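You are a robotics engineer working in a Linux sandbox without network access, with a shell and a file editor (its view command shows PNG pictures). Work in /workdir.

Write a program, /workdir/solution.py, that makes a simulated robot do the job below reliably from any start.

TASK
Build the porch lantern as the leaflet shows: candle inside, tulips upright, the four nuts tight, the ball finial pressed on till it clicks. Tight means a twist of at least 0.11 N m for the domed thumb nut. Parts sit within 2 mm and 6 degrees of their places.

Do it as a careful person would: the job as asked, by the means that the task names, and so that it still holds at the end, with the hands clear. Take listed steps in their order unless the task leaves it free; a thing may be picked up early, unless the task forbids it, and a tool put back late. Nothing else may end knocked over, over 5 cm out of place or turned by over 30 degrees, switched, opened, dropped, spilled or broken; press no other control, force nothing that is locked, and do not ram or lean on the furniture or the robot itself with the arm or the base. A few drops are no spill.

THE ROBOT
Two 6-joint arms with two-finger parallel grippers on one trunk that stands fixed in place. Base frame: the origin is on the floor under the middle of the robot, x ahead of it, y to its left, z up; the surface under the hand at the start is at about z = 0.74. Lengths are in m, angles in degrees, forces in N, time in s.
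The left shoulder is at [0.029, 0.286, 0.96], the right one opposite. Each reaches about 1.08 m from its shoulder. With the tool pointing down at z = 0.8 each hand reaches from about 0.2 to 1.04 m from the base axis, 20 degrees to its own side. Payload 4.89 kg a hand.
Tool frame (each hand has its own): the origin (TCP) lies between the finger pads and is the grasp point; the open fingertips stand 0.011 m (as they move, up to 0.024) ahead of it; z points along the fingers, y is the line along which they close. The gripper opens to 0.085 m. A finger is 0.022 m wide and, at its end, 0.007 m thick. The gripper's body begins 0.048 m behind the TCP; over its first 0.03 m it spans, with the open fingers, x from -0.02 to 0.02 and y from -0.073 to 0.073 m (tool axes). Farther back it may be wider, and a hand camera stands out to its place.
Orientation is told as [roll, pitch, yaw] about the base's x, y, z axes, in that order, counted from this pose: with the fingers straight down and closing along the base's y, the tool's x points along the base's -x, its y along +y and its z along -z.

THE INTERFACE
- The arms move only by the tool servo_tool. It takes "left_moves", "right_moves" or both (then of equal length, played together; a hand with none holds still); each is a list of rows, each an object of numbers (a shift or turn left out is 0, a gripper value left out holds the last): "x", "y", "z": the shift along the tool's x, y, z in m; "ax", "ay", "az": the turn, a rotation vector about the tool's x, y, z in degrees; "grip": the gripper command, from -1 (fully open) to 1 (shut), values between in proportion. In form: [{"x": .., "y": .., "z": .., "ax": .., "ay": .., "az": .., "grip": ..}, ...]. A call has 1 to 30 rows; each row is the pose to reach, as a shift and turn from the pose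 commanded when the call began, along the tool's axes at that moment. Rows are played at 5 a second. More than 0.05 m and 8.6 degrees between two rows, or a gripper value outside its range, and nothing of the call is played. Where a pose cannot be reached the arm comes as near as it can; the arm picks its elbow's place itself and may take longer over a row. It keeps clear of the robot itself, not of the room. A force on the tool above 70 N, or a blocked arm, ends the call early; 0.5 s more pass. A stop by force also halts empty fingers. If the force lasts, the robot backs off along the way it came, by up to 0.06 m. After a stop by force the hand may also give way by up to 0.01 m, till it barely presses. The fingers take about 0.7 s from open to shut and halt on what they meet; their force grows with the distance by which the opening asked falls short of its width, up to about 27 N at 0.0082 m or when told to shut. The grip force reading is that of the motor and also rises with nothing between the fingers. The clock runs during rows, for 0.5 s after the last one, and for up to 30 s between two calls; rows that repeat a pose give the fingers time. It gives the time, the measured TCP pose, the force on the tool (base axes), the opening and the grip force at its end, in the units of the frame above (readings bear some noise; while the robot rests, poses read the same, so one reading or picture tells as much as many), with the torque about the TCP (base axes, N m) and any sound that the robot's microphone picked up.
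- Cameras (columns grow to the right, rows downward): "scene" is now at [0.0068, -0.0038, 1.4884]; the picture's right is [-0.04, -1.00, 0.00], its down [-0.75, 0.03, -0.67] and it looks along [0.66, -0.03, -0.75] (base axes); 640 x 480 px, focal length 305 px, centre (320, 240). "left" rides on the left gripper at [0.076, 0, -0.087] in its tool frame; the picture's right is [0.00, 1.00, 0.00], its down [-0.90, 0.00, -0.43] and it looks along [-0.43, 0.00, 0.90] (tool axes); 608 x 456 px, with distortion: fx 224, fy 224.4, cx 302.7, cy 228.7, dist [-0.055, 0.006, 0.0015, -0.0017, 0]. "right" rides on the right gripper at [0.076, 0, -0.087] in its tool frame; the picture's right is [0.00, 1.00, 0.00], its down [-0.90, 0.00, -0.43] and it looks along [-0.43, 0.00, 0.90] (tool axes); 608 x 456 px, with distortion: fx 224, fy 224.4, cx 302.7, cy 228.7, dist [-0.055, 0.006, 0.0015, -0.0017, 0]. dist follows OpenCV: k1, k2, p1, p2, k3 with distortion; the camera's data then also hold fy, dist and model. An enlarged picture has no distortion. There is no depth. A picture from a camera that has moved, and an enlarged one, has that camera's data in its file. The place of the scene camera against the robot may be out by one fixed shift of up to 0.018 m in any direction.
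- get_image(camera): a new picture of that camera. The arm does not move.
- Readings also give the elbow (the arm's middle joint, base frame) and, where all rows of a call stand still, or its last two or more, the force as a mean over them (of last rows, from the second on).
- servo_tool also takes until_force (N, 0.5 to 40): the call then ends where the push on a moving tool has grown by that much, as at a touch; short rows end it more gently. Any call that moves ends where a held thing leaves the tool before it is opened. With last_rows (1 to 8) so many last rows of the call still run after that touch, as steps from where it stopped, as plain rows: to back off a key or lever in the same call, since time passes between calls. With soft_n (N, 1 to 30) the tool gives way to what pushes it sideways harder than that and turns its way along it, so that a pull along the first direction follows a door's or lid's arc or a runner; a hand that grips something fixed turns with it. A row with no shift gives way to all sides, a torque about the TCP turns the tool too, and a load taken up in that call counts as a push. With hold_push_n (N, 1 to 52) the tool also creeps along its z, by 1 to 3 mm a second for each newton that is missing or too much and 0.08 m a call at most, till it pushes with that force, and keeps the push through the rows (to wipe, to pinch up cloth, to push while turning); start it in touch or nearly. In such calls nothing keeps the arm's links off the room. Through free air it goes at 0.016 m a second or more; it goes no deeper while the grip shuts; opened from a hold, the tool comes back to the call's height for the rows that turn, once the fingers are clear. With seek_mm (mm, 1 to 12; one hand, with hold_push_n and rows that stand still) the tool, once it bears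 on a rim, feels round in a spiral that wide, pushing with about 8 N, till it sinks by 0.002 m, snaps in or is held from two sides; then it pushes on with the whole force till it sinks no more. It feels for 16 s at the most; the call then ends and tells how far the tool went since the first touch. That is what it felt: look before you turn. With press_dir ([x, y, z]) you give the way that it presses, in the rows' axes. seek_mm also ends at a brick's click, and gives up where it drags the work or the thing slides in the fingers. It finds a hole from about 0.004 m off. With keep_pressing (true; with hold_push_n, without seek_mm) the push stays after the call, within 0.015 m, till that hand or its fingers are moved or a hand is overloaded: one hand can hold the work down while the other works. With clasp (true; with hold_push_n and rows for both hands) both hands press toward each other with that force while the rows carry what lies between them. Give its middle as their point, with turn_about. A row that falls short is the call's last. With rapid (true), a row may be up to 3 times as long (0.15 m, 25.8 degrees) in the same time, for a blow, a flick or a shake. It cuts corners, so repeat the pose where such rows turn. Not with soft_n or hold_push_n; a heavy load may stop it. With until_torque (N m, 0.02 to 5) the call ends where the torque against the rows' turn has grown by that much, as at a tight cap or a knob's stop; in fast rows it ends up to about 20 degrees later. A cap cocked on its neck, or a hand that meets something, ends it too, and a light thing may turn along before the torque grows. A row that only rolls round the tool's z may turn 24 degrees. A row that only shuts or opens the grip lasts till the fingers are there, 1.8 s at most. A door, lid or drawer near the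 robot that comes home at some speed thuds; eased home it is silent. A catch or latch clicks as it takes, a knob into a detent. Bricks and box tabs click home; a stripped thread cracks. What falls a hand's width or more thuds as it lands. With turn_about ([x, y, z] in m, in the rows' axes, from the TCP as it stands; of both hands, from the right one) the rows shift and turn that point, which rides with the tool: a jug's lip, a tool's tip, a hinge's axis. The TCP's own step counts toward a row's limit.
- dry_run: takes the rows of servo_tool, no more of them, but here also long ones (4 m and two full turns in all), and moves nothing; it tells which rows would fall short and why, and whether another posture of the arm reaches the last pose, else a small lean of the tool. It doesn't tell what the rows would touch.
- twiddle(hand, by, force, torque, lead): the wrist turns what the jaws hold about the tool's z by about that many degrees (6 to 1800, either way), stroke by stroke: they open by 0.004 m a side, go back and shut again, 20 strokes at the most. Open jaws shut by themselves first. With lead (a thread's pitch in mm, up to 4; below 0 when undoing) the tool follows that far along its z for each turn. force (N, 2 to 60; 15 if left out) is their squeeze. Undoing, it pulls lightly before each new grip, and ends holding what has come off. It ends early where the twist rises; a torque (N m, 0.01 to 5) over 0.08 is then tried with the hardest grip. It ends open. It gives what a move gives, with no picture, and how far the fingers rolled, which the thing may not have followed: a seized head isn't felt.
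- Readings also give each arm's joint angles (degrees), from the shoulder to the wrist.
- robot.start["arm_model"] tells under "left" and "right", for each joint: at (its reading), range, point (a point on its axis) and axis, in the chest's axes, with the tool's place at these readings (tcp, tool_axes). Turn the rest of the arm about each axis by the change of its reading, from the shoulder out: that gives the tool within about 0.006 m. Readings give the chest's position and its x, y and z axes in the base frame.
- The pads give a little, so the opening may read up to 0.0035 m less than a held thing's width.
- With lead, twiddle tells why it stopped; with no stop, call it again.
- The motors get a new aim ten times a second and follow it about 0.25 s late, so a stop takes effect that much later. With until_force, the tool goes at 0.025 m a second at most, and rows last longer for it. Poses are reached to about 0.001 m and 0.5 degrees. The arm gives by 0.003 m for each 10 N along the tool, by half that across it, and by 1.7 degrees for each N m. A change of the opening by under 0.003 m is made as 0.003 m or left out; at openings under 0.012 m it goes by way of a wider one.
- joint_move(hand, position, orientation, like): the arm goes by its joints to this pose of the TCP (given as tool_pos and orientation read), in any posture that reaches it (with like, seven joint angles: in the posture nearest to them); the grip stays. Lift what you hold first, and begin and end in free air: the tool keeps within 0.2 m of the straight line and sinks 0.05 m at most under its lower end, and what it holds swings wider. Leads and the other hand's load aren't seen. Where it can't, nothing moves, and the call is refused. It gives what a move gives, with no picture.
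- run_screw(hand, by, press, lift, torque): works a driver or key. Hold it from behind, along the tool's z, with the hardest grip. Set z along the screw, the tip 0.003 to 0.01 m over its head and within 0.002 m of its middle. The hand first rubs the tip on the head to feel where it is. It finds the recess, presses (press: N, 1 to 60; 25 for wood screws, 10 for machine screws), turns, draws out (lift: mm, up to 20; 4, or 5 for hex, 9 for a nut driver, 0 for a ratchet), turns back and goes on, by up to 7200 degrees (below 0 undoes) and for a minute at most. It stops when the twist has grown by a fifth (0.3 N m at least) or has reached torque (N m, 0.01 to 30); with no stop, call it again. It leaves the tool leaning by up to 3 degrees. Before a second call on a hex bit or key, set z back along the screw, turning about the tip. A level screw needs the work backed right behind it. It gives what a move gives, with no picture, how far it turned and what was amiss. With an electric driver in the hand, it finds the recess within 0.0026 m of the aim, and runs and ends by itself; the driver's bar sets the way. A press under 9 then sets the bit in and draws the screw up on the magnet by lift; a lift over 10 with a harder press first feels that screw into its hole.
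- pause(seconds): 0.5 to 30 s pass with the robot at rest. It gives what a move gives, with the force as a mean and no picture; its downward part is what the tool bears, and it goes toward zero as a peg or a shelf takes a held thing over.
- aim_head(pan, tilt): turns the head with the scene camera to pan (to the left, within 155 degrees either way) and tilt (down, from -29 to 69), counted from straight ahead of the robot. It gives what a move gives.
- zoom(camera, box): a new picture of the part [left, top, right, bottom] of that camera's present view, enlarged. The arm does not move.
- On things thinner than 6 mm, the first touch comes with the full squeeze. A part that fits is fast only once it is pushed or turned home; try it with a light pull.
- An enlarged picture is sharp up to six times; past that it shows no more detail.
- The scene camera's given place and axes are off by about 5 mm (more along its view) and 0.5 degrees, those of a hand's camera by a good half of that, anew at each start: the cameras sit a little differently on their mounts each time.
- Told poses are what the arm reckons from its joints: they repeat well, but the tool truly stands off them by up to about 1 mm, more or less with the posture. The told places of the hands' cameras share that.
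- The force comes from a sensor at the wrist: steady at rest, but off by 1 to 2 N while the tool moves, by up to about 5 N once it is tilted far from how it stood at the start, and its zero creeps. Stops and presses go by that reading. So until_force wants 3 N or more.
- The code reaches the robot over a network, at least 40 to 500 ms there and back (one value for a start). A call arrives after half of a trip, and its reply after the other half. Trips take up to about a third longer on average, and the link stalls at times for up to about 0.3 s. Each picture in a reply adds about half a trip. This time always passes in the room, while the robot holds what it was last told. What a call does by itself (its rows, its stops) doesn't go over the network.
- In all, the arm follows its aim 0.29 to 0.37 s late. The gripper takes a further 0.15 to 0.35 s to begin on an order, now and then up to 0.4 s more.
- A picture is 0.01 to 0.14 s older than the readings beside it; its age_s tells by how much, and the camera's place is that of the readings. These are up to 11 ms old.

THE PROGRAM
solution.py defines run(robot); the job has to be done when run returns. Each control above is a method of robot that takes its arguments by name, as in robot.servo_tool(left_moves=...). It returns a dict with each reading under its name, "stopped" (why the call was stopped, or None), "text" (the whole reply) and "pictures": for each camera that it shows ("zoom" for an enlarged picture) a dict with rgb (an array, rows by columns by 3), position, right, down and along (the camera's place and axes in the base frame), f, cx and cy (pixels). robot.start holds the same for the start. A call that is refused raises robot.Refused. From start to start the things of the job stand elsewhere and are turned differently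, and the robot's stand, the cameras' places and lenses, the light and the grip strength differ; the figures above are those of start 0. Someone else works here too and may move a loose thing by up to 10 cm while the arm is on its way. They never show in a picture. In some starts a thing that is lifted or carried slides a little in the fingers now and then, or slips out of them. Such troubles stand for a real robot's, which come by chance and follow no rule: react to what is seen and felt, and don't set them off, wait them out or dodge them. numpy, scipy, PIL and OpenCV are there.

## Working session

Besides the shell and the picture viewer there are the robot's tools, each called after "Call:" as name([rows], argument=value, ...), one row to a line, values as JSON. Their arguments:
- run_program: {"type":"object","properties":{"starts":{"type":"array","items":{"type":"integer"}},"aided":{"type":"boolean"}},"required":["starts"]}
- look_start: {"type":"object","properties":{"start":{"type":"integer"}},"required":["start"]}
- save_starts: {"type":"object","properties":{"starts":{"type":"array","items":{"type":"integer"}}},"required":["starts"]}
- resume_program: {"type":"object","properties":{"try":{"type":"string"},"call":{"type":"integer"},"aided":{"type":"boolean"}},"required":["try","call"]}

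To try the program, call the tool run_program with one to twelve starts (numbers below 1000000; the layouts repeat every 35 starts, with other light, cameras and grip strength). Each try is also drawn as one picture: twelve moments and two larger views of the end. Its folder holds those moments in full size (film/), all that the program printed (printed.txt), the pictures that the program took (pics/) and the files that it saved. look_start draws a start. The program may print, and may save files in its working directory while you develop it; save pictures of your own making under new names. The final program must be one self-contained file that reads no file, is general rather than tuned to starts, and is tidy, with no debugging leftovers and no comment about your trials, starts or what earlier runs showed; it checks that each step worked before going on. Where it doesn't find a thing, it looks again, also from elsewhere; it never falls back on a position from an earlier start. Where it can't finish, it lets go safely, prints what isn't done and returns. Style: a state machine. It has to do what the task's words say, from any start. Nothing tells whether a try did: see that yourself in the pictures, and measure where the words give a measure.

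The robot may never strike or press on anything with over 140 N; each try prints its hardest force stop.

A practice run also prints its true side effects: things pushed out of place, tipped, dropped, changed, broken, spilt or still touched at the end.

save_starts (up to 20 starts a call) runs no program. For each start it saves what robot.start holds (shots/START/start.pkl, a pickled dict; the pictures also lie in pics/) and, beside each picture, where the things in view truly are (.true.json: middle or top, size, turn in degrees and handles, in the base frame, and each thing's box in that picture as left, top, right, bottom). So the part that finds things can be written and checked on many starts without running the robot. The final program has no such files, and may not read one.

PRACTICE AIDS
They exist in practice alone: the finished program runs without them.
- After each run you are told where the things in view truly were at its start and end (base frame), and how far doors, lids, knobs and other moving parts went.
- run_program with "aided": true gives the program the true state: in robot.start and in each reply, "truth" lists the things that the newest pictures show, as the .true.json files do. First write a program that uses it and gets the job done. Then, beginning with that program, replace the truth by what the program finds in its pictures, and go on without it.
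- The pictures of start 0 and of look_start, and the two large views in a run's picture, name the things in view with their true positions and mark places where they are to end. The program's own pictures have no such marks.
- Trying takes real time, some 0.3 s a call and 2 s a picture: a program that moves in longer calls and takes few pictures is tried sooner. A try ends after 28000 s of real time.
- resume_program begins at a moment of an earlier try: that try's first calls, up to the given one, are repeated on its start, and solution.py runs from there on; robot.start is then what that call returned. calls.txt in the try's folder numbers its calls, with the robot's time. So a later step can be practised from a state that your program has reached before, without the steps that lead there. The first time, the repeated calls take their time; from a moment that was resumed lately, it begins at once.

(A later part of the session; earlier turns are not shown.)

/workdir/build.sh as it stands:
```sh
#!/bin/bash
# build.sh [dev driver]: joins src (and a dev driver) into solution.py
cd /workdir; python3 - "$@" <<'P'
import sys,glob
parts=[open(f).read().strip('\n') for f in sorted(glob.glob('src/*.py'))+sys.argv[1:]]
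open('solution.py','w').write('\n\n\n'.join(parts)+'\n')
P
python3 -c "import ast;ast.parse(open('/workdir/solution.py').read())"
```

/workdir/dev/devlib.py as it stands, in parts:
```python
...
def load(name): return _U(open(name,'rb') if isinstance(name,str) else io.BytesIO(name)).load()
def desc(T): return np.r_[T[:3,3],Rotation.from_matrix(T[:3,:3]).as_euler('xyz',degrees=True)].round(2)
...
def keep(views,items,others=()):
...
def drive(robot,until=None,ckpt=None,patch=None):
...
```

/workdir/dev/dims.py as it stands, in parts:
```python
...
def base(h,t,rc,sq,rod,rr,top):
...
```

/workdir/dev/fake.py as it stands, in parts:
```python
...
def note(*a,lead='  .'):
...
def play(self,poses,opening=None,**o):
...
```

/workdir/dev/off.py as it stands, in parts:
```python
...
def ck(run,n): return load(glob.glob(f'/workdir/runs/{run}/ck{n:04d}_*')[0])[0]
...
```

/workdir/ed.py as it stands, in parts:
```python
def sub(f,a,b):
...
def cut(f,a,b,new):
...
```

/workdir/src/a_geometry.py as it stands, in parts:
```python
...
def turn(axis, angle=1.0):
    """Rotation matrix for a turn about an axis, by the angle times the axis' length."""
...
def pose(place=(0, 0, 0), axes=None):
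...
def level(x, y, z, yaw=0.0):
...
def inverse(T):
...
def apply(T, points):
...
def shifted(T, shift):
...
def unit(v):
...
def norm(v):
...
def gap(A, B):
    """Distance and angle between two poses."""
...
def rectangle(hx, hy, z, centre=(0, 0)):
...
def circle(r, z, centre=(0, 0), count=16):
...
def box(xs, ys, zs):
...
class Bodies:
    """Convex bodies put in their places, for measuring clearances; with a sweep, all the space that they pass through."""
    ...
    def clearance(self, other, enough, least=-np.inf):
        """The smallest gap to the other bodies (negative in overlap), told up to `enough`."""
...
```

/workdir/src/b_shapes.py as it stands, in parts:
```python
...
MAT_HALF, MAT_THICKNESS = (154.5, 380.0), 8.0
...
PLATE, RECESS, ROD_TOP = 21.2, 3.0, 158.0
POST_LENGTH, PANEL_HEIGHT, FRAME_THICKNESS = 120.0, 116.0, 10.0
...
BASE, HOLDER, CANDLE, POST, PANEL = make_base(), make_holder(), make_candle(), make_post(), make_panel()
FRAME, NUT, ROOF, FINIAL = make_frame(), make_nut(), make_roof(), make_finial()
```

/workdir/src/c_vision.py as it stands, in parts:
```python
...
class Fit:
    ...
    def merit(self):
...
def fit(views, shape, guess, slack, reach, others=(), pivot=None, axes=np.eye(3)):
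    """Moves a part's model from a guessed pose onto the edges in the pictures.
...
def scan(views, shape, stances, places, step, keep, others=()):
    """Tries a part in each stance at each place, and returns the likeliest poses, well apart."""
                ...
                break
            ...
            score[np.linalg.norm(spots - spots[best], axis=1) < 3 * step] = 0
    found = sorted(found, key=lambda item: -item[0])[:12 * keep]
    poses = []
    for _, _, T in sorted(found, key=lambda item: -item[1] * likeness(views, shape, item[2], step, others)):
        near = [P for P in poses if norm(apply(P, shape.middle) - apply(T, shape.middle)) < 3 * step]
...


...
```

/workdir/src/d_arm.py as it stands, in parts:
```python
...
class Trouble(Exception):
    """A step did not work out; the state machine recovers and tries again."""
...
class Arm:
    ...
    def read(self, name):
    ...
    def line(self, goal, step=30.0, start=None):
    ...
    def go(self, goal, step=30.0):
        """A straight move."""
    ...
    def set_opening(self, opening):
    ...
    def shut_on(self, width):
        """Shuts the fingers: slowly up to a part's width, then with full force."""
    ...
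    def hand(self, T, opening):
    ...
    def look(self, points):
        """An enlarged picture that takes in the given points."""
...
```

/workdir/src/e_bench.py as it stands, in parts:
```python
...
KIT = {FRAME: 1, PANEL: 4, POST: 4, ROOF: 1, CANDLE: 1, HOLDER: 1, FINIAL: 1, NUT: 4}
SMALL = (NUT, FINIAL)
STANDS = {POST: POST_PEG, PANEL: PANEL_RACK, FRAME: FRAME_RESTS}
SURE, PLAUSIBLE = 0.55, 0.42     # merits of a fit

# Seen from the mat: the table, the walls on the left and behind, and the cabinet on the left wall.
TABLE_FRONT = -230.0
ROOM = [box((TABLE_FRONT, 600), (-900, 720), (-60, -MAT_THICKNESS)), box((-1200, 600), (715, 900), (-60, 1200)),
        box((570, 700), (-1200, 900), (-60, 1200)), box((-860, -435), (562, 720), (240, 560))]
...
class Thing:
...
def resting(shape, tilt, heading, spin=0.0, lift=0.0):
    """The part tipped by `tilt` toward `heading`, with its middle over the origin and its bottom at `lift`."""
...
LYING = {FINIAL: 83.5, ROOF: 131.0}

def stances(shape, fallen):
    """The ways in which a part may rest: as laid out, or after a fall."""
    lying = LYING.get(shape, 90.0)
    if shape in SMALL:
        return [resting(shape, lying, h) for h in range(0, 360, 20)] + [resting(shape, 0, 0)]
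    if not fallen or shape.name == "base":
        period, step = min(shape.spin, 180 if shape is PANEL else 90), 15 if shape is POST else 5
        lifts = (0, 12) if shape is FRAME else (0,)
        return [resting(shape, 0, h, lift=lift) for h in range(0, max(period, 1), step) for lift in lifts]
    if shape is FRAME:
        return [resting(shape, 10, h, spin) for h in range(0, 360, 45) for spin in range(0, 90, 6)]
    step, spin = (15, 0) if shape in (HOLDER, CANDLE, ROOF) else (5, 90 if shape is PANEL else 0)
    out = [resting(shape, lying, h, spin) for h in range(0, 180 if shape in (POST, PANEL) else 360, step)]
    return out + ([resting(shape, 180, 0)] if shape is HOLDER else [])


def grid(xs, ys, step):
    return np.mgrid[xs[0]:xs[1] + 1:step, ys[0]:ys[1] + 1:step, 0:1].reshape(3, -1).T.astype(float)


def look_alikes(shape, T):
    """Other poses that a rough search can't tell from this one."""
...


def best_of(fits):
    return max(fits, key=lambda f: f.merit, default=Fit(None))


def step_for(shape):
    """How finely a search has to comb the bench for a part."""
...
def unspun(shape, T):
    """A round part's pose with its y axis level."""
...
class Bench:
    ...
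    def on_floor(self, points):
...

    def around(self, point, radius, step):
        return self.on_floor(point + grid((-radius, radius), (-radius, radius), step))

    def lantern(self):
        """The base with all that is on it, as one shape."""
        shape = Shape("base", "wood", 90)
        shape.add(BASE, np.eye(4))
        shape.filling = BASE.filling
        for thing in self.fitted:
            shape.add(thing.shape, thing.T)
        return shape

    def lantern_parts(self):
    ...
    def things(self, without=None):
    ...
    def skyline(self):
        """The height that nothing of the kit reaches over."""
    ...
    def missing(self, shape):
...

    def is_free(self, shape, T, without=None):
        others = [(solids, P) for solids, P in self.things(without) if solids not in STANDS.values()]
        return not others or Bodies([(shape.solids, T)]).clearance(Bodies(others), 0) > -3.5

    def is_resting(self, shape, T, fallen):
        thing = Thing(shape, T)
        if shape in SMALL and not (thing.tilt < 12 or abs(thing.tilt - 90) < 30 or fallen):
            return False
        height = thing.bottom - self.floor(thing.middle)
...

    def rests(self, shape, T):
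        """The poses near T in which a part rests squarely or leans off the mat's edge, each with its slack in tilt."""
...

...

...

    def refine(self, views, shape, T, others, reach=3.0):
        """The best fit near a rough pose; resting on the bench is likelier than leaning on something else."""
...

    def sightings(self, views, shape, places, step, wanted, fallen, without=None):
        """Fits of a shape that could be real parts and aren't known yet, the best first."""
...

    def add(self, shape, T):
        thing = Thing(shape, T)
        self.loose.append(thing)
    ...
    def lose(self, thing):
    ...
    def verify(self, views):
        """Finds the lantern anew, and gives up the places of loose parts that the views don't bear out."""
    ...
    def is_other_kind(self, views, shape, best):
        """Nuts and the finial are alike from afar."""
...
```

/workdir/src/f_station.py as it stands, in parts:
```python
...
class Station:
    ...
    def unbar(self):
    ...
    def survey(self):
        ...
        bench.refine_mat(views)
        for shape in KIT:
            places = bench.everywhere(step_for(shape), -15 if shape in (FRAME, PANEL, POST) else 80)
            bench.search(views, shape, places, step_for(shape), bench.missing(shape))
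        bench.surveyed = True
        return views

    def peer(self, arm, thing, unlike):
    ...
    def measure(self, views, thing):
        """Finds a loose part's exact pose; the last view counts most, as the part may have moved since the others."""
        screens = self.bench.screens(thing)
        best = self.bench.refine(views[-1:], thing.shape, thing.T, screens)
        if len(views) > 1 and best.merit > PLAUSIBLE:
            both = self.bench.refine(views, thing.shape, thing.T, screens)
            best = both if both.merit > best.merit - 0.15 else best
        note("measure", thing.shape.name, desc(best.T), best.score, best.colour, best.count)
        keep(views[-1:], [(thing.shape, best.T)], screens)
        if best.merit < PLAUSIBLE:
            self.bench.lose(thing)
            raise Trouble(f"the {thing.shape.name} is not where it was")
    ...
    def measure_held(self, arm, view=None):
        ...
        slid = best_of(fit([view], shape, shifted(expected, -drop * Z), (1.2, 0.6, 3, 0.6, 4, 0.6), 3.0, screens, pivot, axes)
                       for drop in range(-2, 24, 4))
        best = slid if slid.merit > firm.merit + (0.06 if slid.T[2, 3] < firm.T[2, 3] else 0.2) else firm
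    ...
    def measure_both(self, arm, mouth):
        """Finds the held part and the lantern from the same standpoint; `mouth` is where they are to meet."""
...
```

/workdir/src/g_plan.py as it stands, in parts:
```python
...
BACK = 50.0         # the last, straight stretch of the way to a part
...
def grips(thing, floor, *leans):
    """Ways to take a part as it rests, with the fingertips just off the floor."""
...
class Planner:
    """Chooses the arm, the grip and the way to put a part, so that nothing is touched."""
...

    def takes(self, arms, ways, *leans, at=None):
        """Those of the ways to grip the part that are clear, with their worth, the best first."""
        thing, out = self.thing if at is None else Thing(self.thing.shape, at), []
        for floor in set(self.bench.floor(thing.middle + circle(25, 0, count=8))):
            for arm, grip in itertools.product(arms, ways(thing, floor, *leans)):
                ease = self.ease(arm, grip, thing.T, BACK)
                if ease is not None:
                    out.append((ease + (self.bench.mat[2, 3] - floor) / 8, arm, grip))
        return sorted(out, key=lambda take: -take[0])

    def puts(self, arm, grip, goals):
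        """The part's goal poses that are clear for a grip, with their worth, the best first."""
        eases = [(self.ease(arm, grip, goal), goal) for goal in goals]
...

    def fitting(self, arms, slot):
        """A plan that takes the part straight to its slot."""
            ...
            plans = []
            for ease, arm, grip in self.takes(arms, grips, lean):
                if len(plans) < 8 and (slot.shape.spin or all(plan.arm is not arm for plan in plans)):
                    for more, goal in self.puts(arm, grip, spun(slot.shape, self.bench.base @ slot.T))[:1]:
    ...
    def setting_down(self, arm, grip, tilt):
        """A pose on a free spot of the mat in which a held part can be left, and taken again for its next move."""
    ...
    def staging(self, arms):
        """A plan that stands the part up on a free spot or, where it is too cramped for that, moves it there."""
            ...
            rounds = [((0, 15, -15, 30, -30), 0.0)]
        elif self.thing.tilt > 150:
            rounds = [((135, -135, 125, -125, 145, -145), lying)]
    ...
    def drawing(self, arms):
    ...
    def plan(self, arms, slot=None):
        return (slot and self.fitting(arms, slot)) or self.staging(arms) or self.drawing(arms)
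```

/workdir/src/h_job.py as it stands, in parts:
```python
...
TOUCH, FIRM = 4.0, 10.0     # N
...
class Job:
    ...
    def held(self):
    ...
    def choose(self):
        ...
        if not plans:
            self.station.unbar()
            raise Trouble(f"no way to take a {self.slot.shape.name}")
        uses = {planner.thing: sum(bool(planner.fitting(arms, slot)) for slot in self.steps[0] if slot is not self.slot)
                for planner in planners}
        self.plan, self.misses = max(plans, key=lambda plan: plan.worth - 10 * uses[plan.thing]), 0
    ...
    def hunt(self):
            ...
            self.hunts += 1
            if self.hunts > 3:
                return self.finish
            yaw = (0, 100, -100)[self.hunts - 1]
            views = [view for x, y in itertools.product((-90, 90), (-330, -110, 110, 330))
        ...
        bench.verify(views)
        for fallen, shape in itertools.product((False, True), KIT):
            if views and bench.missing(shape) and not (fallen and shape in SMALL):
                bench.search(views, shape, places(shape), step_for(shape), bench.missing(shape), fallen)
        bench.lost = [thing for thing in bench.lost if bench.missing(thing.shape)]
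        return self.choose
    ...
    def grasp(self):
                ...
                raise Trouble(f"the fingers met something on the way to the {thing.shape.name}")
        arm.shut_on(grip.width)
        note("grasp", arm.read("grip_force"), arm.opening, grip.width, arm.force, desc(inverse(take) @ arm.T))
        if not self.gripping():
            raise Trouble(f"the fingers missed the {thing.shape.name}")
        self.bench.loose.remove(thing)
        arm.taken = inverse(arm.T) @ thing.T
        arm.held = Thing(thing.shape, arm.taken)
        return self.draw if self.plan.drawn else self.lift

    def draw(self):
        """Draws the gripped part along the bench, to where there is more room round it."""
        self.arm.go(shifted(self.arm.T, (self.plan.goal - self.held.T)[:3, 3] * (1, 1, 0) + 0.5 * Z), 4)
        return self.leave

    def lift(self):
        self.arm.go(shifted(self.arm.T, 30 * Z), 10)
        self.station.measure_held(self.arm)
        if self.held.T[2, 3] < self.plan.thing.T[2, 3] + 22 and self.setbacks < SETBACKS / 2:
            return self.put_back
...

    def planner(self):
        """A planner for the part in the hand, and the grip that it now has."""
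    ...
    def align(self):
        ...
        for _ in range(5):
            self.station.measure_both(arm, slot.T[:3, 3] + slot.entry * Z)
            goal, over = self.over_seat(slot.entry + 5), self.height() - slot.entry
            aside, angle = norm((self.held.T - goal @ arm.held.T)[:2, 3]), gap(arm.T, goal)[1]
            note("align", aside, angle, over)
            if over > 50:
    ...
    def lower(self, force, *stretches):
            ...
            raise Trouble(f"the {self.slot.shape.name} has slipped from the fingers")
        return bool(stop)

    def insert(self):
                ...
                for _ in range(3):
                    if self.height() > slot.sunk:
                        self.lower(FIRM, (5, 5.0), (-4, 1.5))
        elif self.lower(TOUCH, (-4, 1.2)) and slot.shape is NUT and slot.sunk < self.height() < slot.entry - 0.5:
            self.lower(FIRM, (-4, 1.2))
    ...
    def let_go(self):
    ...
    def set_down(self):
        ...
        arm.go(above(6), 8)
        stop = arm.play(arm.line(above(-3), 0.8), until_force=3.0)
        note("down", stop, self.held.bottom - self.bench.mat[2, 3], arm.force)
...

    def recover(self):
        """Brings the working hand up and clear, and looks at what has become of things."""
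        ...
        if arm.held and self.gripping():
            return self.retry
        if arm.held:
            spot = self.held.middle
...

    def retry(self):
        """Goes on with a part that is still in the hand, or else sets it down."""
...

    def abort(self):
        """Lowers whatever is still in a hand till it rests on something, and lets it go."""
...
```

```bash
cd /workdir; cat ed.py; cp -r src tmp/src_028; python3 - <<'E'
from ed import *
B='src/e_bench.py'
sub(B,'''TABLE_FRONT = -230.0
ROOM = [box((TABLE_FRONT, 600)''','''TABLE_FRONT = -200.0
ROOM = [box((TABLE_FRONT - 30, 600)''')
cut(B,'def stances(shape, fallen):','def grid(xs','''def stances(shape, fallen):
    """The ways in which a part may rest: as laid out or, after a fall, also lying or leaning on something."""
    lying = LYING.get(shape, 90.0)
    if shape in SMALL:
        return [resting(shape, lying, h) for h in range(0, 360, 20)] + [resting(shape, 0, 0)]
    period, step = min(shape.spin, 180 if shape is PANEL else 90), 15 if shape is POST else 5
    lifts = (0, 12) if shape is FRAME else (0,)
    out = [resting(shape, 0, h, lift=lift) for h in range(0, max(period, 1), step) for lift in lifts]
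    if fallen and shape in (POST, PANEL):
        out += [resting(shape, tilt, h, 90 * (shape is PANEL)) for tilt in (90, 80, 70, 58, 45, 30, 15)
                for h in range(0, 180 if tilt == 90 else 360, 6)]
    elif fallen and shape is FRAME:
        out += [resting(shape, tilt, h, spin) for tilt in (9, 20) for h in range(0, 360, 45) for spin in range(0, 90, 6)]
    elif fallen:
        out += [resting(shape, lying, h) for h in range(0, 360, 15)]
        out += [resting(shape, 22, h, spin) for h in range(0, 360, 45) for spin in range(0, max(shape.spin, 1), 15)]
        out += [resting(shape, 180, 0)] * (shape is HOLDER)
    return out


''')
cut(B,'def look_alikes(shape, T):','def best_of','''def end_over_end(shape, T):
    """The pose turned upside down about the part's middle; a post looks the same after it."""
    R = turn(unit(X + Y), 180)
    return T @ pose(shape.middle - R @ shape.middle, R)


def look_alikes(shape, T):
    """Other poses that a rough search can't tell from this one."""
    if shape is POST:
        return [T @ level(0, 0, 0, a) for a in (90, 180, 270)]
    return [end_over_end(shape, T)] if shape in (NUT, HOLDER) and Thing(shape, T).tilt > 40 else []


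''')
sub(B,'''    def around(self, point, radius, step):
        return self.on_floor(point + grid((-radius, radius), (-radius, radius), step))
''','''    def around(self, point, radius, step):
        return self.on_floor(point + grid((-radius, radius), (-radius, radius), step))

    def on_table(self, points):
        return apply(inverse(self.mat), points)[..., 0] > TABLE_FRONT

    def on_ledges(self, places):
        """Those of the places that lie under the base's plate or the loose frame, raised to their tops."""
        ledges = [(self.base, PLATE)] + [(t.T, FRAME_THICKNESS) for t in self.loose if t.shape is FRAME]
        under = lambda T: np.abs(apply(inverse(T), places)[:, :2]).max(axis=1) < 67
        return np.concatenate([places[under(T)] * (1, 1, 0) + (T[2, 3] + height) * Z for T, height in ledges])
''')
cut(B,'    def is_free(self','    def rests(self','''    def is_free(self, shape, T):
        middle = apply(T, shape.middle)
        if any(t.shape is shape and norm(t.middle - middle) < shape.radius / 3 for t in self.loose):
            return False
        others = [(solids, P) for solids, P in self.things() if solids not in STANDS.values()]
        return not others or Bodies([(shape.solids, T)]).clearance(Bodies(others), 0) > -3.5

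    def is_resting(self, shape, T, fallen):
        thing = Thing(shape, T)
        if shape in SMALL and not (thing.tilt < 12 or abs(thing.tilt - 90) < 30):
            return False
        height, most = thing.bottom - self.floor(thing.middle), 16 if shape is FRAME else 11
        if fallen and Bodies([(shape.solids, T)]).clearance(Bodies(self.things()), 4) < 4:
            most = 28
        return self.on_table(thing.middle) and -4 - MAT_THICKNESS * (thing.tilt > 5) < height < most

''')
cut(B,'    def sightings(self','    def add(self, shape, T):\n        thing','''    def sightings(self, views, shape, places, step, wanted, fallen):
        """Fits of a shape that could be real parts and aren't known yet, the best first."""
        screens, places = self.screens(), places[self.on_table(places)]
        if fallen:
            places = np.concatenate([places, self.on_ledges(places)])
        for solids, T in self.things():
            for solid in solids if solids not in STANDS.values() else ():
                places = places[solid.distance(apply(inverse(T), places + (24 if fallen else 8) * Z)) > -1]
        rough = scan(views, shape, stances(shape, fallen), places, step, 3 * wanted + 4 + 5 * fallen, screens)
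        fits = [fit(views, shape, T, (6, 6, 3, 1, 1, 8), step + 1.0, screens) for T in rough]
        fits = [f for f in sorted(fits, key=lambda f: -f.merit) if f.merit > 0.2 and self.is_free(shape, f.T)]
        good = []
        for first in fits:
            near = [f for f in good if norm(apply(f.T, shape.middle) - apply(first.T, shape.middle)) < 9]
            if len(good) < 2 * wanted + 2 and len(near) < 2 and all(gap(f.T, first.T)[1] > 20 for f in near):
                good.append(self.refine(views, shape, first.T, screens))
        good = [f for f in good if f.merit > PLAUSIBLE and self.is_resting(shape, f.T, fallen)]
        return sorted(good, key=lambda f: -f.merit)

    def search(self, views, shape, places, fallen=False, least=PLAUSIBLE):
        """Adds the missing parts of a shape that the views show with at least some merit."""
        wanted = self.missing(shape)
        for best in self.sightings(views, shape, places, step_for(shape), wanted, fallen) if wanted and views else ():
            if self.missing(shape) and best.merit > least and self.is_free(shape, best.T) \\
                    and not self.is_other_kind(views, shape, best):
                thing = self.add(shape, best.T)
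                note("found a", shape.name, thing.middle.round(1), "tilt", thing.tilt, "merit", best.merit)
                keep(views if fallen else [], [(shape, best.T)], self.screens(thing))

''')
sub(B,'SURE, PLAUSIBLE = 0.55, 0.42','SURE, PLAUSIBLE = 0.6, 0.42')
S='src/f_station.py'
sub(S,'''            bench.search(views, shape, places, step_for(shape), bench.missing(shape))
        bench.surveyed = True
        return views
''','''            bench.search(views, shape, places)
        bench.surveyed = True
''')
sub(S,'for drop in range(-2, 24, 4))','for drop in range(-2, min(36, round(2 * shape.radius)), 4))')
V='src/c_vision.py'
sub(V,'''    found = sorted(found, key=lambda item: -item[0])[:12 * keep]
    poses = []
    for _, _, T in sorted(found, key''','''    leading, poses = [], []
    for item in sorted(found, key=lambda item: -item[0]):
        middles = np.reshape([apply(T, shape.middle) for _, _, T in leading], (-1, 3))
        if np.sum(np.linalg.norm(middles - apply(item[2], shape.middle), axis=1) < shape.radius / 2) < 20:
            leading.append(item)
            if len(leading) == 12 * keep:
                break
    for _, _, T in sorted(leading, key''')
P='src/g_plan.py'
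cut(P,'    def takes(self','    def puts(self','''    def takes(self, arms, ways, *leans, at=None):
        """Those of the ways to grip the part that are clear, with their worth, the best first."""
        thing, out, top = self.thing if at is None else Thing(self.thing.shape, at), [], self.bench.mat[2, 3]
        for floor in sorted(set(self.bench.floor(thing.middle + circle(25, 0, count=8)))) + [top + PLATE + 1]:
            if floor <= top or (not out and (thing.bottom > top + 14 or 10 < thing.tilt < 87)):
                for arm, grip in itertools.product(arms, ways(thing, floor, *leans)):
                    ease = self.ease(arm, grip, thing.T, BACK)
                    if ease is not None:
                        out.append((ease + (top - floor) / 8, arm, grip))
        return sorted(out, key=lambda take: -take[0])

''')
sub(P,'''    def fitting(self, arms, slot):''','''    def fitting(self, arms, slot, ways=grips):''')
sub(P,'in self.takes(arms, grips, lean):\n                if len(plans)','in self.takes(arms, ways, lean):\n                if len(plans)')
sub(P,'''        return (slot and self.fitting(arms, slot)) or self.staging(arms) or self.drawing(arms)''','''        plan = (slot and self.fitting(arms, slot)) or self.staging(arms) or self.drawing(arms)
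        if plan is None and self.thing.shape is POST and self.thing.tilt > 60:
            self.thing.T = end_over_end(POST, self.thing.T)
            plan = self.staging(arms)
        return plan''')
sub(P,'''        elif self.thing.tilt > 150:''','''        elif self.thing.tilt > 150 and self.thing.shape is HOLDER:''')
J='src/h_job.py'
sub(J,'''            self.station.unbar()
            raise Trouble(f"no way to take a {self.slot.shape.name}")''','''            self.station.unbar()
            self.bench.lose(things[0])
            self.plan = None
            raise Trouble(f"no way to take a {self.slot.shape.name}")''')
sub(J,'''            if self.hunts > 3:
                return self.finish
            yaw = (0, 100, -100)[self.hunts - 1]''','''            if self.hunts > 4:
                return self.finish
            yaw = (0, 100, -100, 50)[self.hunts - 1]''')
sub(J,'''        for fallen, shape in itertools.product((False, True), KIT):
            if views and bench.missing(shape) and not (fallen and shape in SMALL):
                bench.search(views, shape, places(shape), step_for(shape), bench.missing(shape), fallen)
''','''        for shape in KIT:
            bench.search(views, shape, places(shape), True, PLAUSIBLE if shape in SMALL or self.hunts > 2 else SURE)
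''')
cut(J,'        arm.shut_on(grip.width)\n        note("grasp"','    def draw(self)','''        arm.shut_on(grip.width)
        note("grasp", arm.read("grip_force"), arm.opening, grip.width, arm.force, desc(inverse(take) @ arm.T))
        self.take_over()
        return self.draw if self.plan.drawn else self.lift

    def take_over(self):
        """Makes sure that the fingers hold the part, and counts it as held from now on."""
        arm, thing = self.arm, self.plan.thing
        if not self.gripping():
            raise Trouble(f"the fingers missed the {thing.shape.name}")
        self.bench.loose.remove(thing)
        arm.taken = inverse(arm.T) @ thing.T
        arm.held = Thing(thing.shape, arm.taken)

''')
cut(J,'        if self.held.T[2, 3] < self.plan.thing.T[2, 3] + 22','    def planner(self)','''        if self.has_slid():
            return self.put_back
        return self.carry if self.plan.slot else self.set_down

    def put_back(self):
        """Lowers a part that has slid far down in the fingers to where it was, to take it anew."""
        arm, was = self.arm, self.plan.thing.T
        drop = self.held.T[2, 3] - was[2, 3]
        arm.play(arm.line(shifted(arm.T, -(drop + 5) * Z), 1.2), until_force=TOUCH)
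        if self.held.T[2, 3] > was[2, 3] + 12:
            arm.go(shifted(arm.T, 20 * Z), 10)
            return self.carry if self.plan.slot else self.set_down
        self.plan.goal = was
        return self.leave

    def gripping(self):
        return -3.5 < self.arm.opening - self.plan.grip.width < 2.5

    def has_slid(self):
        """Whether the part has slid or swung so far in the fingers that it is worth taking it anew."""
        distance, angle = gap(inverse(self.arm.taken), self.plan.grip.T)
        return (distance > 8 or angle * self.arm.held.shape.radius > 160) and self.setbacks < SETBACKS / 2

''')
sub(J,'''            self.station.measure_both(arm, slot.T[:3, 3] + slot.entry * Z)
''','''            self.station.measure_both(arm, slot.T[:3, 3] + slot.entry * Z)
            if slot.shape is PANEL and self.has_slid():
                return self.set_aside
''')
sub(J,'''        if not self.gripping():
            raise Trouble(f"the {self.slot.shape.name} has slipped from the fingers")
        return bool(stop)''','''        return bool(stop)''')
sub(J,'''                    if self.height() > slot.sunk:
                        self.lower(FIRM''','''                    if self.height() > slot.sunk and self.gripping():
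                        self.lower(FIRM''')
sub(J,'''        if self.height() > slot.sunk:
            return self.missed
''','''        if not self.gripping():
            return self.release
        if self.height() > slot.sunk:
            return self.missed
''')
cut(J,'        stop = arm.play(arm.line(above(-3)','    def recover(self)','''        arm.play(arm.line(above(-12), 0.8), until_force=3.0)
        note("down", self.held.bottom - self.bench.mat[2, 3], arm.force)
        return self.leave

    def leave(self):
        shape = self.arm.held.shape
        self.plan.thing = self.bench.add(shape, unspun(shape, self.plan.goal))
        self.setbacks += 0.5
        if shape is PANEL and self.setbacks < SETBACKS:
            return self.regrip
        self.let_go()
        return self.choose

    def regrip(self):
        """Takes a standing panel anew without letting it topple: the fingers part a little and slide along its faces."""
        arm, thing = self.arm, self.plan.thing
        same_side = lambda *how: [grip for grip in grips(*how) if (thing.T @ grip.T)[:3, 1] @ arm.T[:3, 1] > 0]
        self.plan = Planner(self.station, thing).fitting([arm], self.slot, same_side) or self.plan
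        arm.set_opening(13)
        arm.held = None
        arm.go(thing.T @ self.plan.grip.T, 6)
        arm.shut_on(self.plan.grip.width)
        self.station.measure([arm.look(around(thing, 14))], thing)
        self.take_over()
        return self.lift

''')
cut(J,'    def retry(self):','    def abort(self)','''    def raise_load(self):
        self.arm.go(shifted(self.arm.T, max(self.bench.skyline() + 30 - self.held.bottom, 5) * Z), 8)

    def retry(self):
        """Looks round, and goes on with the part that is still in the hand."""
        self.raise_load()
        view = self.arm.look(apply(self.bench.base, rectangle(200, 200, 0)))
        view.blockers.append((self.arm.held.shape.solids, self.held.T, 2.0))
        self.bench.verify([view])
        return self.carry

    def set_aside(self):
        """Finds a spot for the part that is still in the hand."""
        self.raise_load()
        (planner, grip), shape = self.planner(), self.arm.held.shape
        put = planner.setting_down(self.arm, grip, 0.0) or planner.setting_down(self.arm, grip, LYING.get(shape, 90.0))
        if put is None:
            raise Trouble(f"no room to set the {shape.name} down")
        self.plan.goal, self.plan.slot = put[1], None
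        return self.set_down

''')
sub(J,'''            return self.retry
''','''            return self.retry if self.plan.slot and int(self.setbacks) % 2 and self.setbacks <= SETBACKS else self.set_aside
''')
E
grep -n "search(\|sightings(\|is_free(" src/*.py dev/fake.py dev/u6.py; cat dev/fake.py
```

```text
def sub(f,a,b):
    f='/workdir/'+f; s=open(f).read(); assert s.count(a)==1,(f,s.count(a),a); open(f,'w').write(s.replace(a,b))
def cut(f,a,b,new):
    "replaces from a up to (not including) b; b=None: to the end"
    f='/workdir/'+f; s=open(f).read(); assert s.count(a)==1,(f,s.count(a),a); i=s.index(a); j=len(s) if b is None else s.index(b,i+1)
    open(f,'w').write(s[:i]+new+s[j:])
src/e_bench.py:205:    def is_free(self, shape, T):
src/e_bench.py:268:    def sightings(self, views, shape, places, step, wanted, fallen):
src/e_bench.py:278:        fits = [f for f in sorted(fits, key=lambda f: -f.merit) if f.merit > 0.2 and self.is_free(shape, f.T)]
src/e_bench.py:287:    def search(self, views, shape, places, fallen=False, least=PLAUSIBLE):
src/e_bench.py:290:        for best in self.sightings(views, shape, places, step_for(shape), wanted, fallen) if wanted and views else ():
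src/e_bench.py:291:            if self.missing(shape) and best.merit > least and self.is_free(shape, best.T) \
src/e_bench.py:344:        rivals = self.sightings(views, other, self.around(apply(best.T, shape.middle), 10, 2), 2, 1, False)
src/f_station.py:121:            bench.search(views, shape, places)
src/h_job.py:99:            bench.search(views, shape, places(shape), True, PLAUSIBLE if shape in SMALL or self.hunts > 2 else SURE)
"""Kinematic dry run of the whole state machine on saved layouts (no vision, no physics)."""
exec(open("/workdir/dev/off.py").read())
import time,random
NAMES={'lantern base':BASE,'candle holder':HOLDER,'battery candle':CANDLE,'grooved corner post':POST,'tulip panel':PANEL,'lantern top frame':FRAME,'lantern roof':ROOF,'domed thumb nut':NUT,'ball finial':FINIAL}
QUIET=[True]; LINES=[]
def note(*a,lead='  .'):
    t=' '.join([lead]+[str(x) for x in a]); LINES.append(t)
    if not QUIET[0]: print(t,flush=True)
def log(t): note(t,lead='#')
class Ref(Exception): pass
class Fake:
    Refused=Ref
    def __init__(s,n): s.start=pickle.load(open(f'/workdir/shots/{n}/start.pkl','rb')); s.rows=0; s.last={}
def layout(n,job,rng):
    seen={}
    for c in ('scene','left','right'):
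        for t in json.load(open(f'/workdir/shots/{n}/pics/000_{c}.true.json'))['things']: seen[(t['name'],tuple(t['centre']))]=t
    T=list(seen.values()); b=job.bench
    fr=[t for t in T if 'frame' in t['name']][0]
    F=level(fr['centre'][0]*1000,fr['centre'][1]*1000,749,fr['yaw']+90); b.mat=F@MATOFF; b.leaflet=b.mat@LEAFOFF
    for t in T:
        sh=NAMES.get(t['name']); c=np.array(t['centre'])*1000
        if sh is BASE: b.base=level(c[0],c[1],749,t['yaw'])
        elif sh in SMALL: b.add(sh,shifted(resting(sh,LYING.get(sh,90),t['yaw']+90),(*c[:2],b.floor(c))))
        elif sh: b.add(sh,level(c[0],c[1],761 if sh is FRAME else b.floor(c,-10),t['yaw']+(90*rng.integers(4) if sh is POST else 0)))
    for sh in KIT:
        while b.missing(sh)>0:
            p=apply(b.mat,(rng.uniform(-170,120),rng.uniform(-380,380),0)); p[2]=b.floor(p)
            P=shifted(resting(sh,LYING.get(sh,90) if sh in SMALL else 0,rng.uniform(0,360)),p)
            if Bodies([(sh.solids,P)]).clearance(Bodies(b.things()),30)>=18: b.add(sh,P)
_j=ck('024_start22',607) if glob.glob('/workdir/runs/024_start22/ck0607*') else load(sorted(glob.glob('/workdir/runs/024_start22/ck*'))[0])[0]
_j=load(sorted(glob.glob('/workdir/runs/024_start22/ck*'))[0])[0]
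MATOFF=inverse(level(670,255,749,0))@_j.bench.mat; MATOFF[2,3]=0; LEAFOFF=inverse(_j.bench.mat)@_j.bench.leaflet
def play(self,poses,opening=None,**o):
    poses=list(poses); T=self.T; stop=None
    for P in poses:
        d,a=gap(T,P)
        if d>50 or a>8.6: raise Trouble(f'ROW TOO LONG {d:.0f} {a:.1f}')
        s=self.chain.solve(P)
        if s is None or not self.chain.allows(s[0],0): note('UNREACHABLE ROW',desc(P),lead='#'); break
        T=P; self.robot.rows+=1
    if o.get('until_force') and self.held and JOB[0].plan.slot:
        j=JOB[0]; floor=j.over_seat({NUT:6,FINIAL:0 if o['until_force']>20 else 5}.get(j.slot.shape,0))
        if T[2,3]<floor[2,3]: T=floor; stop='force'
        if o['until_force']>20: self.heard='snap'
    self.readings[self.side+'_tool_pos']=T[:3,3]/1000
    self.readings[self.side+'_orientation']=Rotation.from_matrix(T[:3,:3]@DOWN.T).as_euler('xyz',degrees=True)
    if opening is not None: self.readings[self.side+'_opening']=(opening or JOB[0].plan.grip.width)/1000
    return stop
JOB=[None]
Arm.play=play; Arm.look=lambda s,p:type('V',(),{'blockers':[]})()
Station.measure=Station.measure_held=Station.measure_both=Station.find_lantern=lambda *a:None
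Station.measure_fitted=lambda s,arm,slot:Fit(s.bench.base@slot.T,1,99,1)
Bench.verify=lambda *a:None
Job.twist=lambda *a,**k:True
Job.strain=lambda *a,**k:0.14
def calibrate(views,shape,guess,c):
    if len(views)<6: note('FEW CAL VIEWS',len(views),lead='#')
    return c,guess
Bench.search_base=lambda s,*a:s.base
Bench.refine_mat=Bench.search=lambda *a:None
Station.find_mat=lambda s:None
def dry(n,seed=0,tweak=None):
    r=Fake(n); job=JOB[0]=Job(r); rng=np.random.default_rng(seed); LINES.clear(); layout(n,job,rng)
    if tweak: tweak(job,rng)
    state=job.survey; t=time.time(); grasps=0
    while state:
        note(f'[{r.rows}] {state.__name__}',job.slot.shape.name if job.slot else '',job.plan.arm.side if job.plan else '',lead='')
        grasps+=state.__name__=='grasp'
        if grasps>70: log('LOOP'); break
        state=job.advance(state)
    bad=[l for l in LINES if l.startswith('#') and 'fitted' not in l and 'stands' not in l or 'SHORT' in l or ('] leave' in l and 'nut' not in l and 'finial' not in l)]
    print(n,seed,'base',desc(job.bench.base)[[0,1,5]].round(),'rows',r.rows,'grasps',grasps,f'{time.time()-t:.0f}s',*[b[:110] for b in bad[:6]+bad[6:][-1:]],sep=' | ',flush=True)
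    return job
if __name__=='__main__':
    import warnings; warnings.simplefilter('ignore')
    if sys.argv[1]=='v': QUIET[0]=False; sys.argv.pop(1)
    for a in sys.argv[1:]: dry(*map(int,a.split(':')))
```

```bash
cd /workdir/dev; cat > t_fall.py <<'E'
from off import *
import time
run=sys.argv[1]; n=int(sys.argv[2]); ks=[int(a) for a in sys.argv[4:]]; sh=globals()[sys.argv[3]]
job=ck(run,n); b=job.bench
views=[load(f'/workdir/runs/{run}/k{k:03d}.pkl')[0] for k in ks]
for v in views: v.cache={}
print([t.shape.name for t in b.loose],[t.middle for t in b.lost],b.missing(sh))
spot=b.lost[0].middle*(1,1,0)+b.mat[2,3]*Z if b.lost else b.base[:3,3]
t=time.time()
for f in b.sightings(views,sh,b.around(spot,150,step_for(sh)),step_for(sh),1,True): print(Thing(sh,f.T).middle,Thing(sh,f.T).tilt,f.score,f.colour,f.count,f.merit)
print(time.time()-t)
b.search(views,sh,b.around(spot,150,step_for(sh)),True)
th=b.loose[-1]
cv2.imwrite('/workdir/tmp/m.png',np.hstack([draw(v,[(sh,th.T)],1,b.screens(th)) for v in views]))
t=time.time()
p=Planner(job.station,th).plan(job.station.arms,job.slot); print(p and (p.arm.side,desc(p.grip.T),desc(p.goal),p.worth),time.time()-t)
E
ls ../runs/028_start44/ck016* ../runs/028_start44/ck019*; OMP_NUM_THREADS=1 python3 t_fall.py 028_start44 169 POST 47 48
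```

```text
../runs/028_start44/ck0169_choose.pkl
../runs/028_start44/ck0169_recover.pkl
../runs/028_start44/ck0190_insert.pkl
../runs/028_start44/ck0196_choose.pkl
['frame', 'panel', 'panel', 'panel', 'panel', 'post', 'roof', 'finial', 'nut', 'nut', 'nut', 'nut'] [] 1
7.6891560554504395
('right', array([-19.64,   0.  ,  22.19, 180.  , -62.  ,  -0.  ]), array([327.17, -67.82, 748.31,   0.  ,   0.  , -60.  ]), np.float64(-95.03486656398805)) 0.3148200511932373
```

```bash
cd /workdir/dev; sed -i 's|job=ck(run,n); b=job.bench|job=load(f"/workdir/runs/{run}/ck{n:04d}_choose.pkl")[0]; b=job.bench|' t_fall.py; OMP_NUM_THREADS=1 python3 t_fall.py 028_start44 169 POST 47 48
```

```text
['frame', 'panel', 'panel', 'panel', 'panel', 'post', 'roof', 'finial', 'nut', 'nut', 'nut', 'nut'] [array([497.58, 177.68, 992.38])] 1
[575.19 306.94 759.17] 89.974817716701 0.6830779927419505 0.9643593430519104 159 0.6830779927419505
6.636437892913818
('right', array([-19.64,   0.  ,  22.19, 180.  , -62.  ,  -0.  ]), array([327.17, -67.82, 748.31,   0.  ,   0.  , -60.  ]), np.float64(-95.03486656398805)) 0.21089434623718262
```

View /workdir/tmp/m.png

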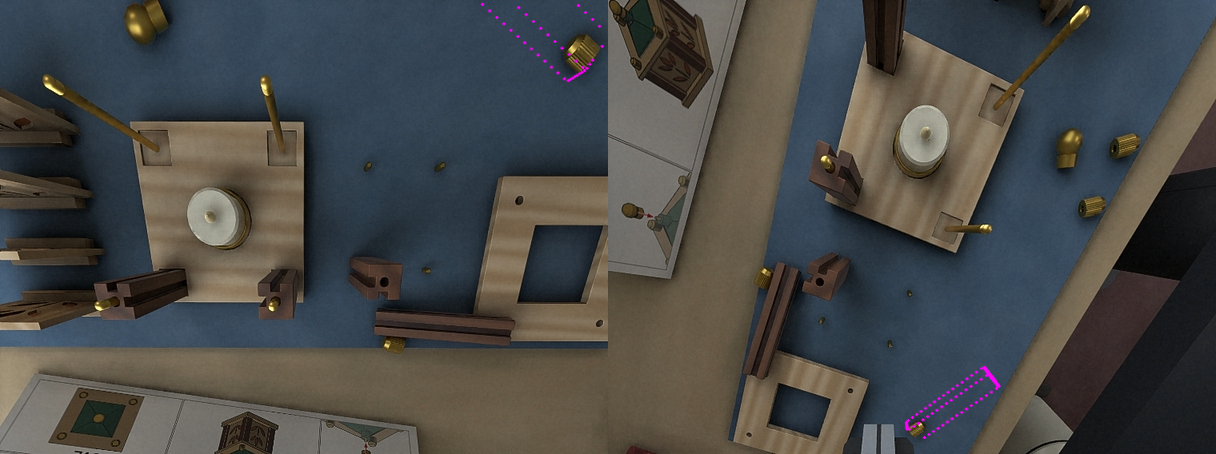

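```bash
cd /workdir; python3 - <<'E'
from ed import *
B='src/e_bench.py'
cut(B,'    def is_free(self','    def is_resting','''    def is_free(self, shape, T, without=None):
        middle = apply(T, shape.middle)
        if any(t.shape is shape and t is not without and norm(t.middle - middle) < shape.radius / 3 for t in self.loose):
            return False
        others = [(solids, P) for solids, P in self.things(without) if solids not in STANDS.values()]
        return Bodies([(shape.solids, T)]).clearance(Bodies(others), 0, -3.5) > -3.5

''')
cut(B,'    def refine(self','    def sightings','''    def refine(self, views, shape, T, known=None):
        """The best fit near a rough pose; resting on the bench is likelier than leaning on something else."""
        others = self.screens(known)

        def rested(P, slack, reach):
            foot = shape.corners[np.argmin(apply(P, shape.corners)[:, 2])] if slack > 1 else None
            return fit(views, shape, P, (6, 6, 0.15, slack, slack, 10), reach, others, foot)

        def attempt(guess, reach):
            free = fit(views, shape, guess, (6, 6, 4, 3, 3, 6) if shape.radius > 55 else (6, 6, 5, 9, 9, 12), reach, others)
            corners = apply(free.T, shape.corners)
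            free.score -= 0.1 if np.min(corners[:, 2] - self.floor(corners, 3)) > -2.5 else 0.3
            fits = [rested(*rest, reach) for P in (guess, free.T) for rest in self.rests(shape, P)]
            return best_of([free] + [f for f in fits if self.is_free(shape, f.T, known) or not self.is_free(shape, free.T, known)])

        best = attempt(T, 3.0)
        if best.merit > 0.25:
            best = best_of([best] + [attempt(P, 1.0 if shape is POST else 3.0) for P in look_alikes(shape, best.T)])
        best.T = unspun(shape, best.T)
        return best

''')
sub(B,'good.append(self.refine(views, shape, first.T, screens))','good.append(self.refine(views, shape, first.T))')
S='src/f_station.py'
sub(S,'''        screens = self.bench.screens(thing)
        best = self.bench.refine(views[-1:], thing.shape, thing.T, screens)''','''        best = self.bench.refine(views[-1:], thing.shape, thing.T, thing)''')
sub(S,'both = self.bench.refine(views, thing.shape, thing.T, screens)','both = self.bench.refine(views, thing.shape, thing.T, thing)')
sub(S,'''        keep(views[-1:], [(thing.shape, best.T)], screens)
        if best.merit < PLAUSIBLE:
            self.bench.lose''','''        keep(views[-1:], [(thing.shape, best.T)], self.bench.screens(thing))
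        if best.merit < PLAUSIBLE:
            self.bench.lose''')
E
cd dev;  OMP_NUM_THREADS=1 python3 t_fall.py 028_start44 169 POST 47 48
```

```text
['frame', 'panel', 'panel', 'panel', 'panel', 'post', 'roof', 'finial', 'nut', 'nut', 'nut', 'nut'] [array([497.58, 177.68, 992.38])] 1
[572.42 305.35 773.64] 73.6998830142764 0.7505266300007036 0.965627133846283 151 0.7505266300007036
6.546308755874634
  . found a post [572.4 305.3 773.6] tilt 73.7 merit 0.75
('left', array([ -0.  , -10.51, 111.36, 180.  , -55.  ,  90.  ]), array([ 396.47, -208.51,  747.91,    0.  ,    0.  ,   90.  ]), np.float64(-98.3449859745847)) 0.06342554092407227
```

View /workdir/tmp/m.png

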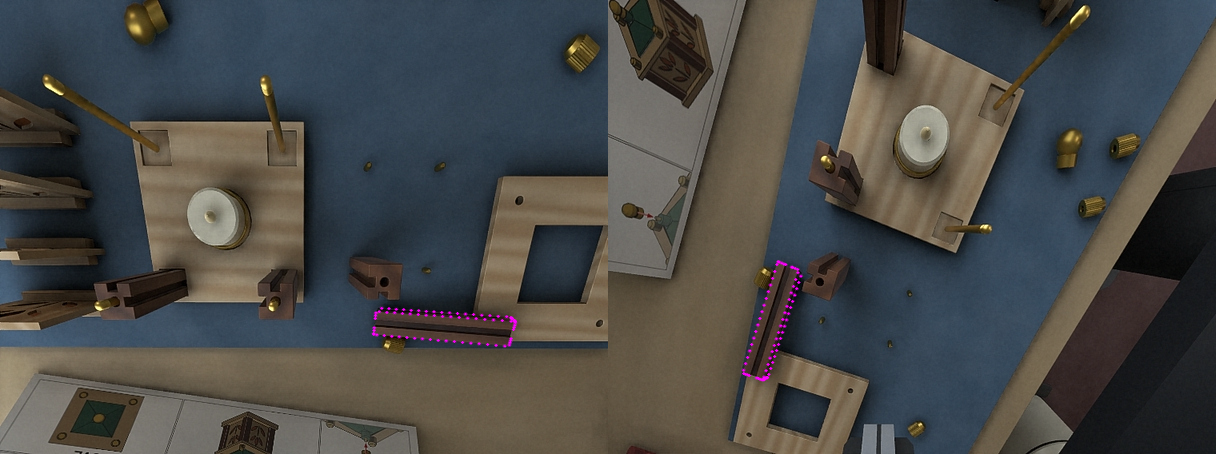

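```bash
cd /workdir; cat > dev/e8.py <<'E'
DROP=globals().get('DROP',{'holder':0,'candle':0,'post':None,'frame':0,'roof':0})
SKIP=globals().get('SKIP',('nut','finial'))
_carry=Job.carry; _slid=Job.has_slid; _finish=Job.finish
_ST={'n':{}, 'rng':None,'forced':set()}
def carry(self):
    name=self.slot.shape.name; rng=_ST['rng']; k=_ST['n'].get(name,0); _ST['n'][name]=k+1
    if name in DROP and DROP[name] is None: DROP[name]=int(rng.integers(4))
    if DROP.get(name)==k:
        arm=self.arm; travel=arm.travel
        def dropping(goal,obstacles):
            route=arm.route(goal,obstacles)
            if not route: return False
            n=int(rng.uniform(.15,.8)*(len(route)-3))+1
            arm.play(route[:n]); where=self.held.middle
            arm.play([arm.T]*3,self.plan.grip.width+10); arm.play([arm.T]*3,0)
            del arm.travel
            print('DROPPED',name,where.round()); note('DROPPED',name,where)
            raise Trouble('injected drop')
        arm.travel=dropping
    return _carry(self)
def has_slid(self):
    import sys
    key=(sys._getframe(1).f_code.co_name,len(self.steps[0]))
    if self.arm.held.shape is PANEL and key in (('lift',4),('align',3),('align',1)) and key not in _ST['forced']:
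        _ST['forced'].add(key); return True
    return _slid(self)
def finish(self):
    self.steps=[s for s in self.steps if s]
    if len(self.steps)>1:
        sh=self.steps.pop(0)[0].shape; print('GAVE UP',sh.name); KIT[sh]-=self.bench.missing(sh); self.setbacks=self.hunts=0; self.bench.lost=[]; self.plan=None
        return self.choose
    return _finish(self)
Job.carry=carry; Job.has_slid=has_slid; Job.finish=finish
_order=leaflet_order
def leaflet_order(): return [s for s in _order() if s[0].shape.name not in SKIP]
Job.clearing=lambda s:False
def run(robot):
    _ST['rng']=np.random.default_rng(int(abs(robot.start['right_tool_pos'][0])*1e4)+int(robot.start['pictures']['scene']['rgb'].sum()%1000))
    drive(robot,ckpt=globals().get('CKPT'))
E
cd dev; OMP_NUM_THREADS=1 python3 fake.py 9 3; cd ..; ./build.sh dev/devlib.py dev/e8.py
```

```text
9 | 0 | base | [485. 110. -90.] | rows | 4247 | grasps | 27 | 31s |  [469] leave holder left | # the lantern is built
3 | 0 | base | [474.  73. -89.] | rows | 4126 | grasps | 26 | 25s | # the lantern is built
```

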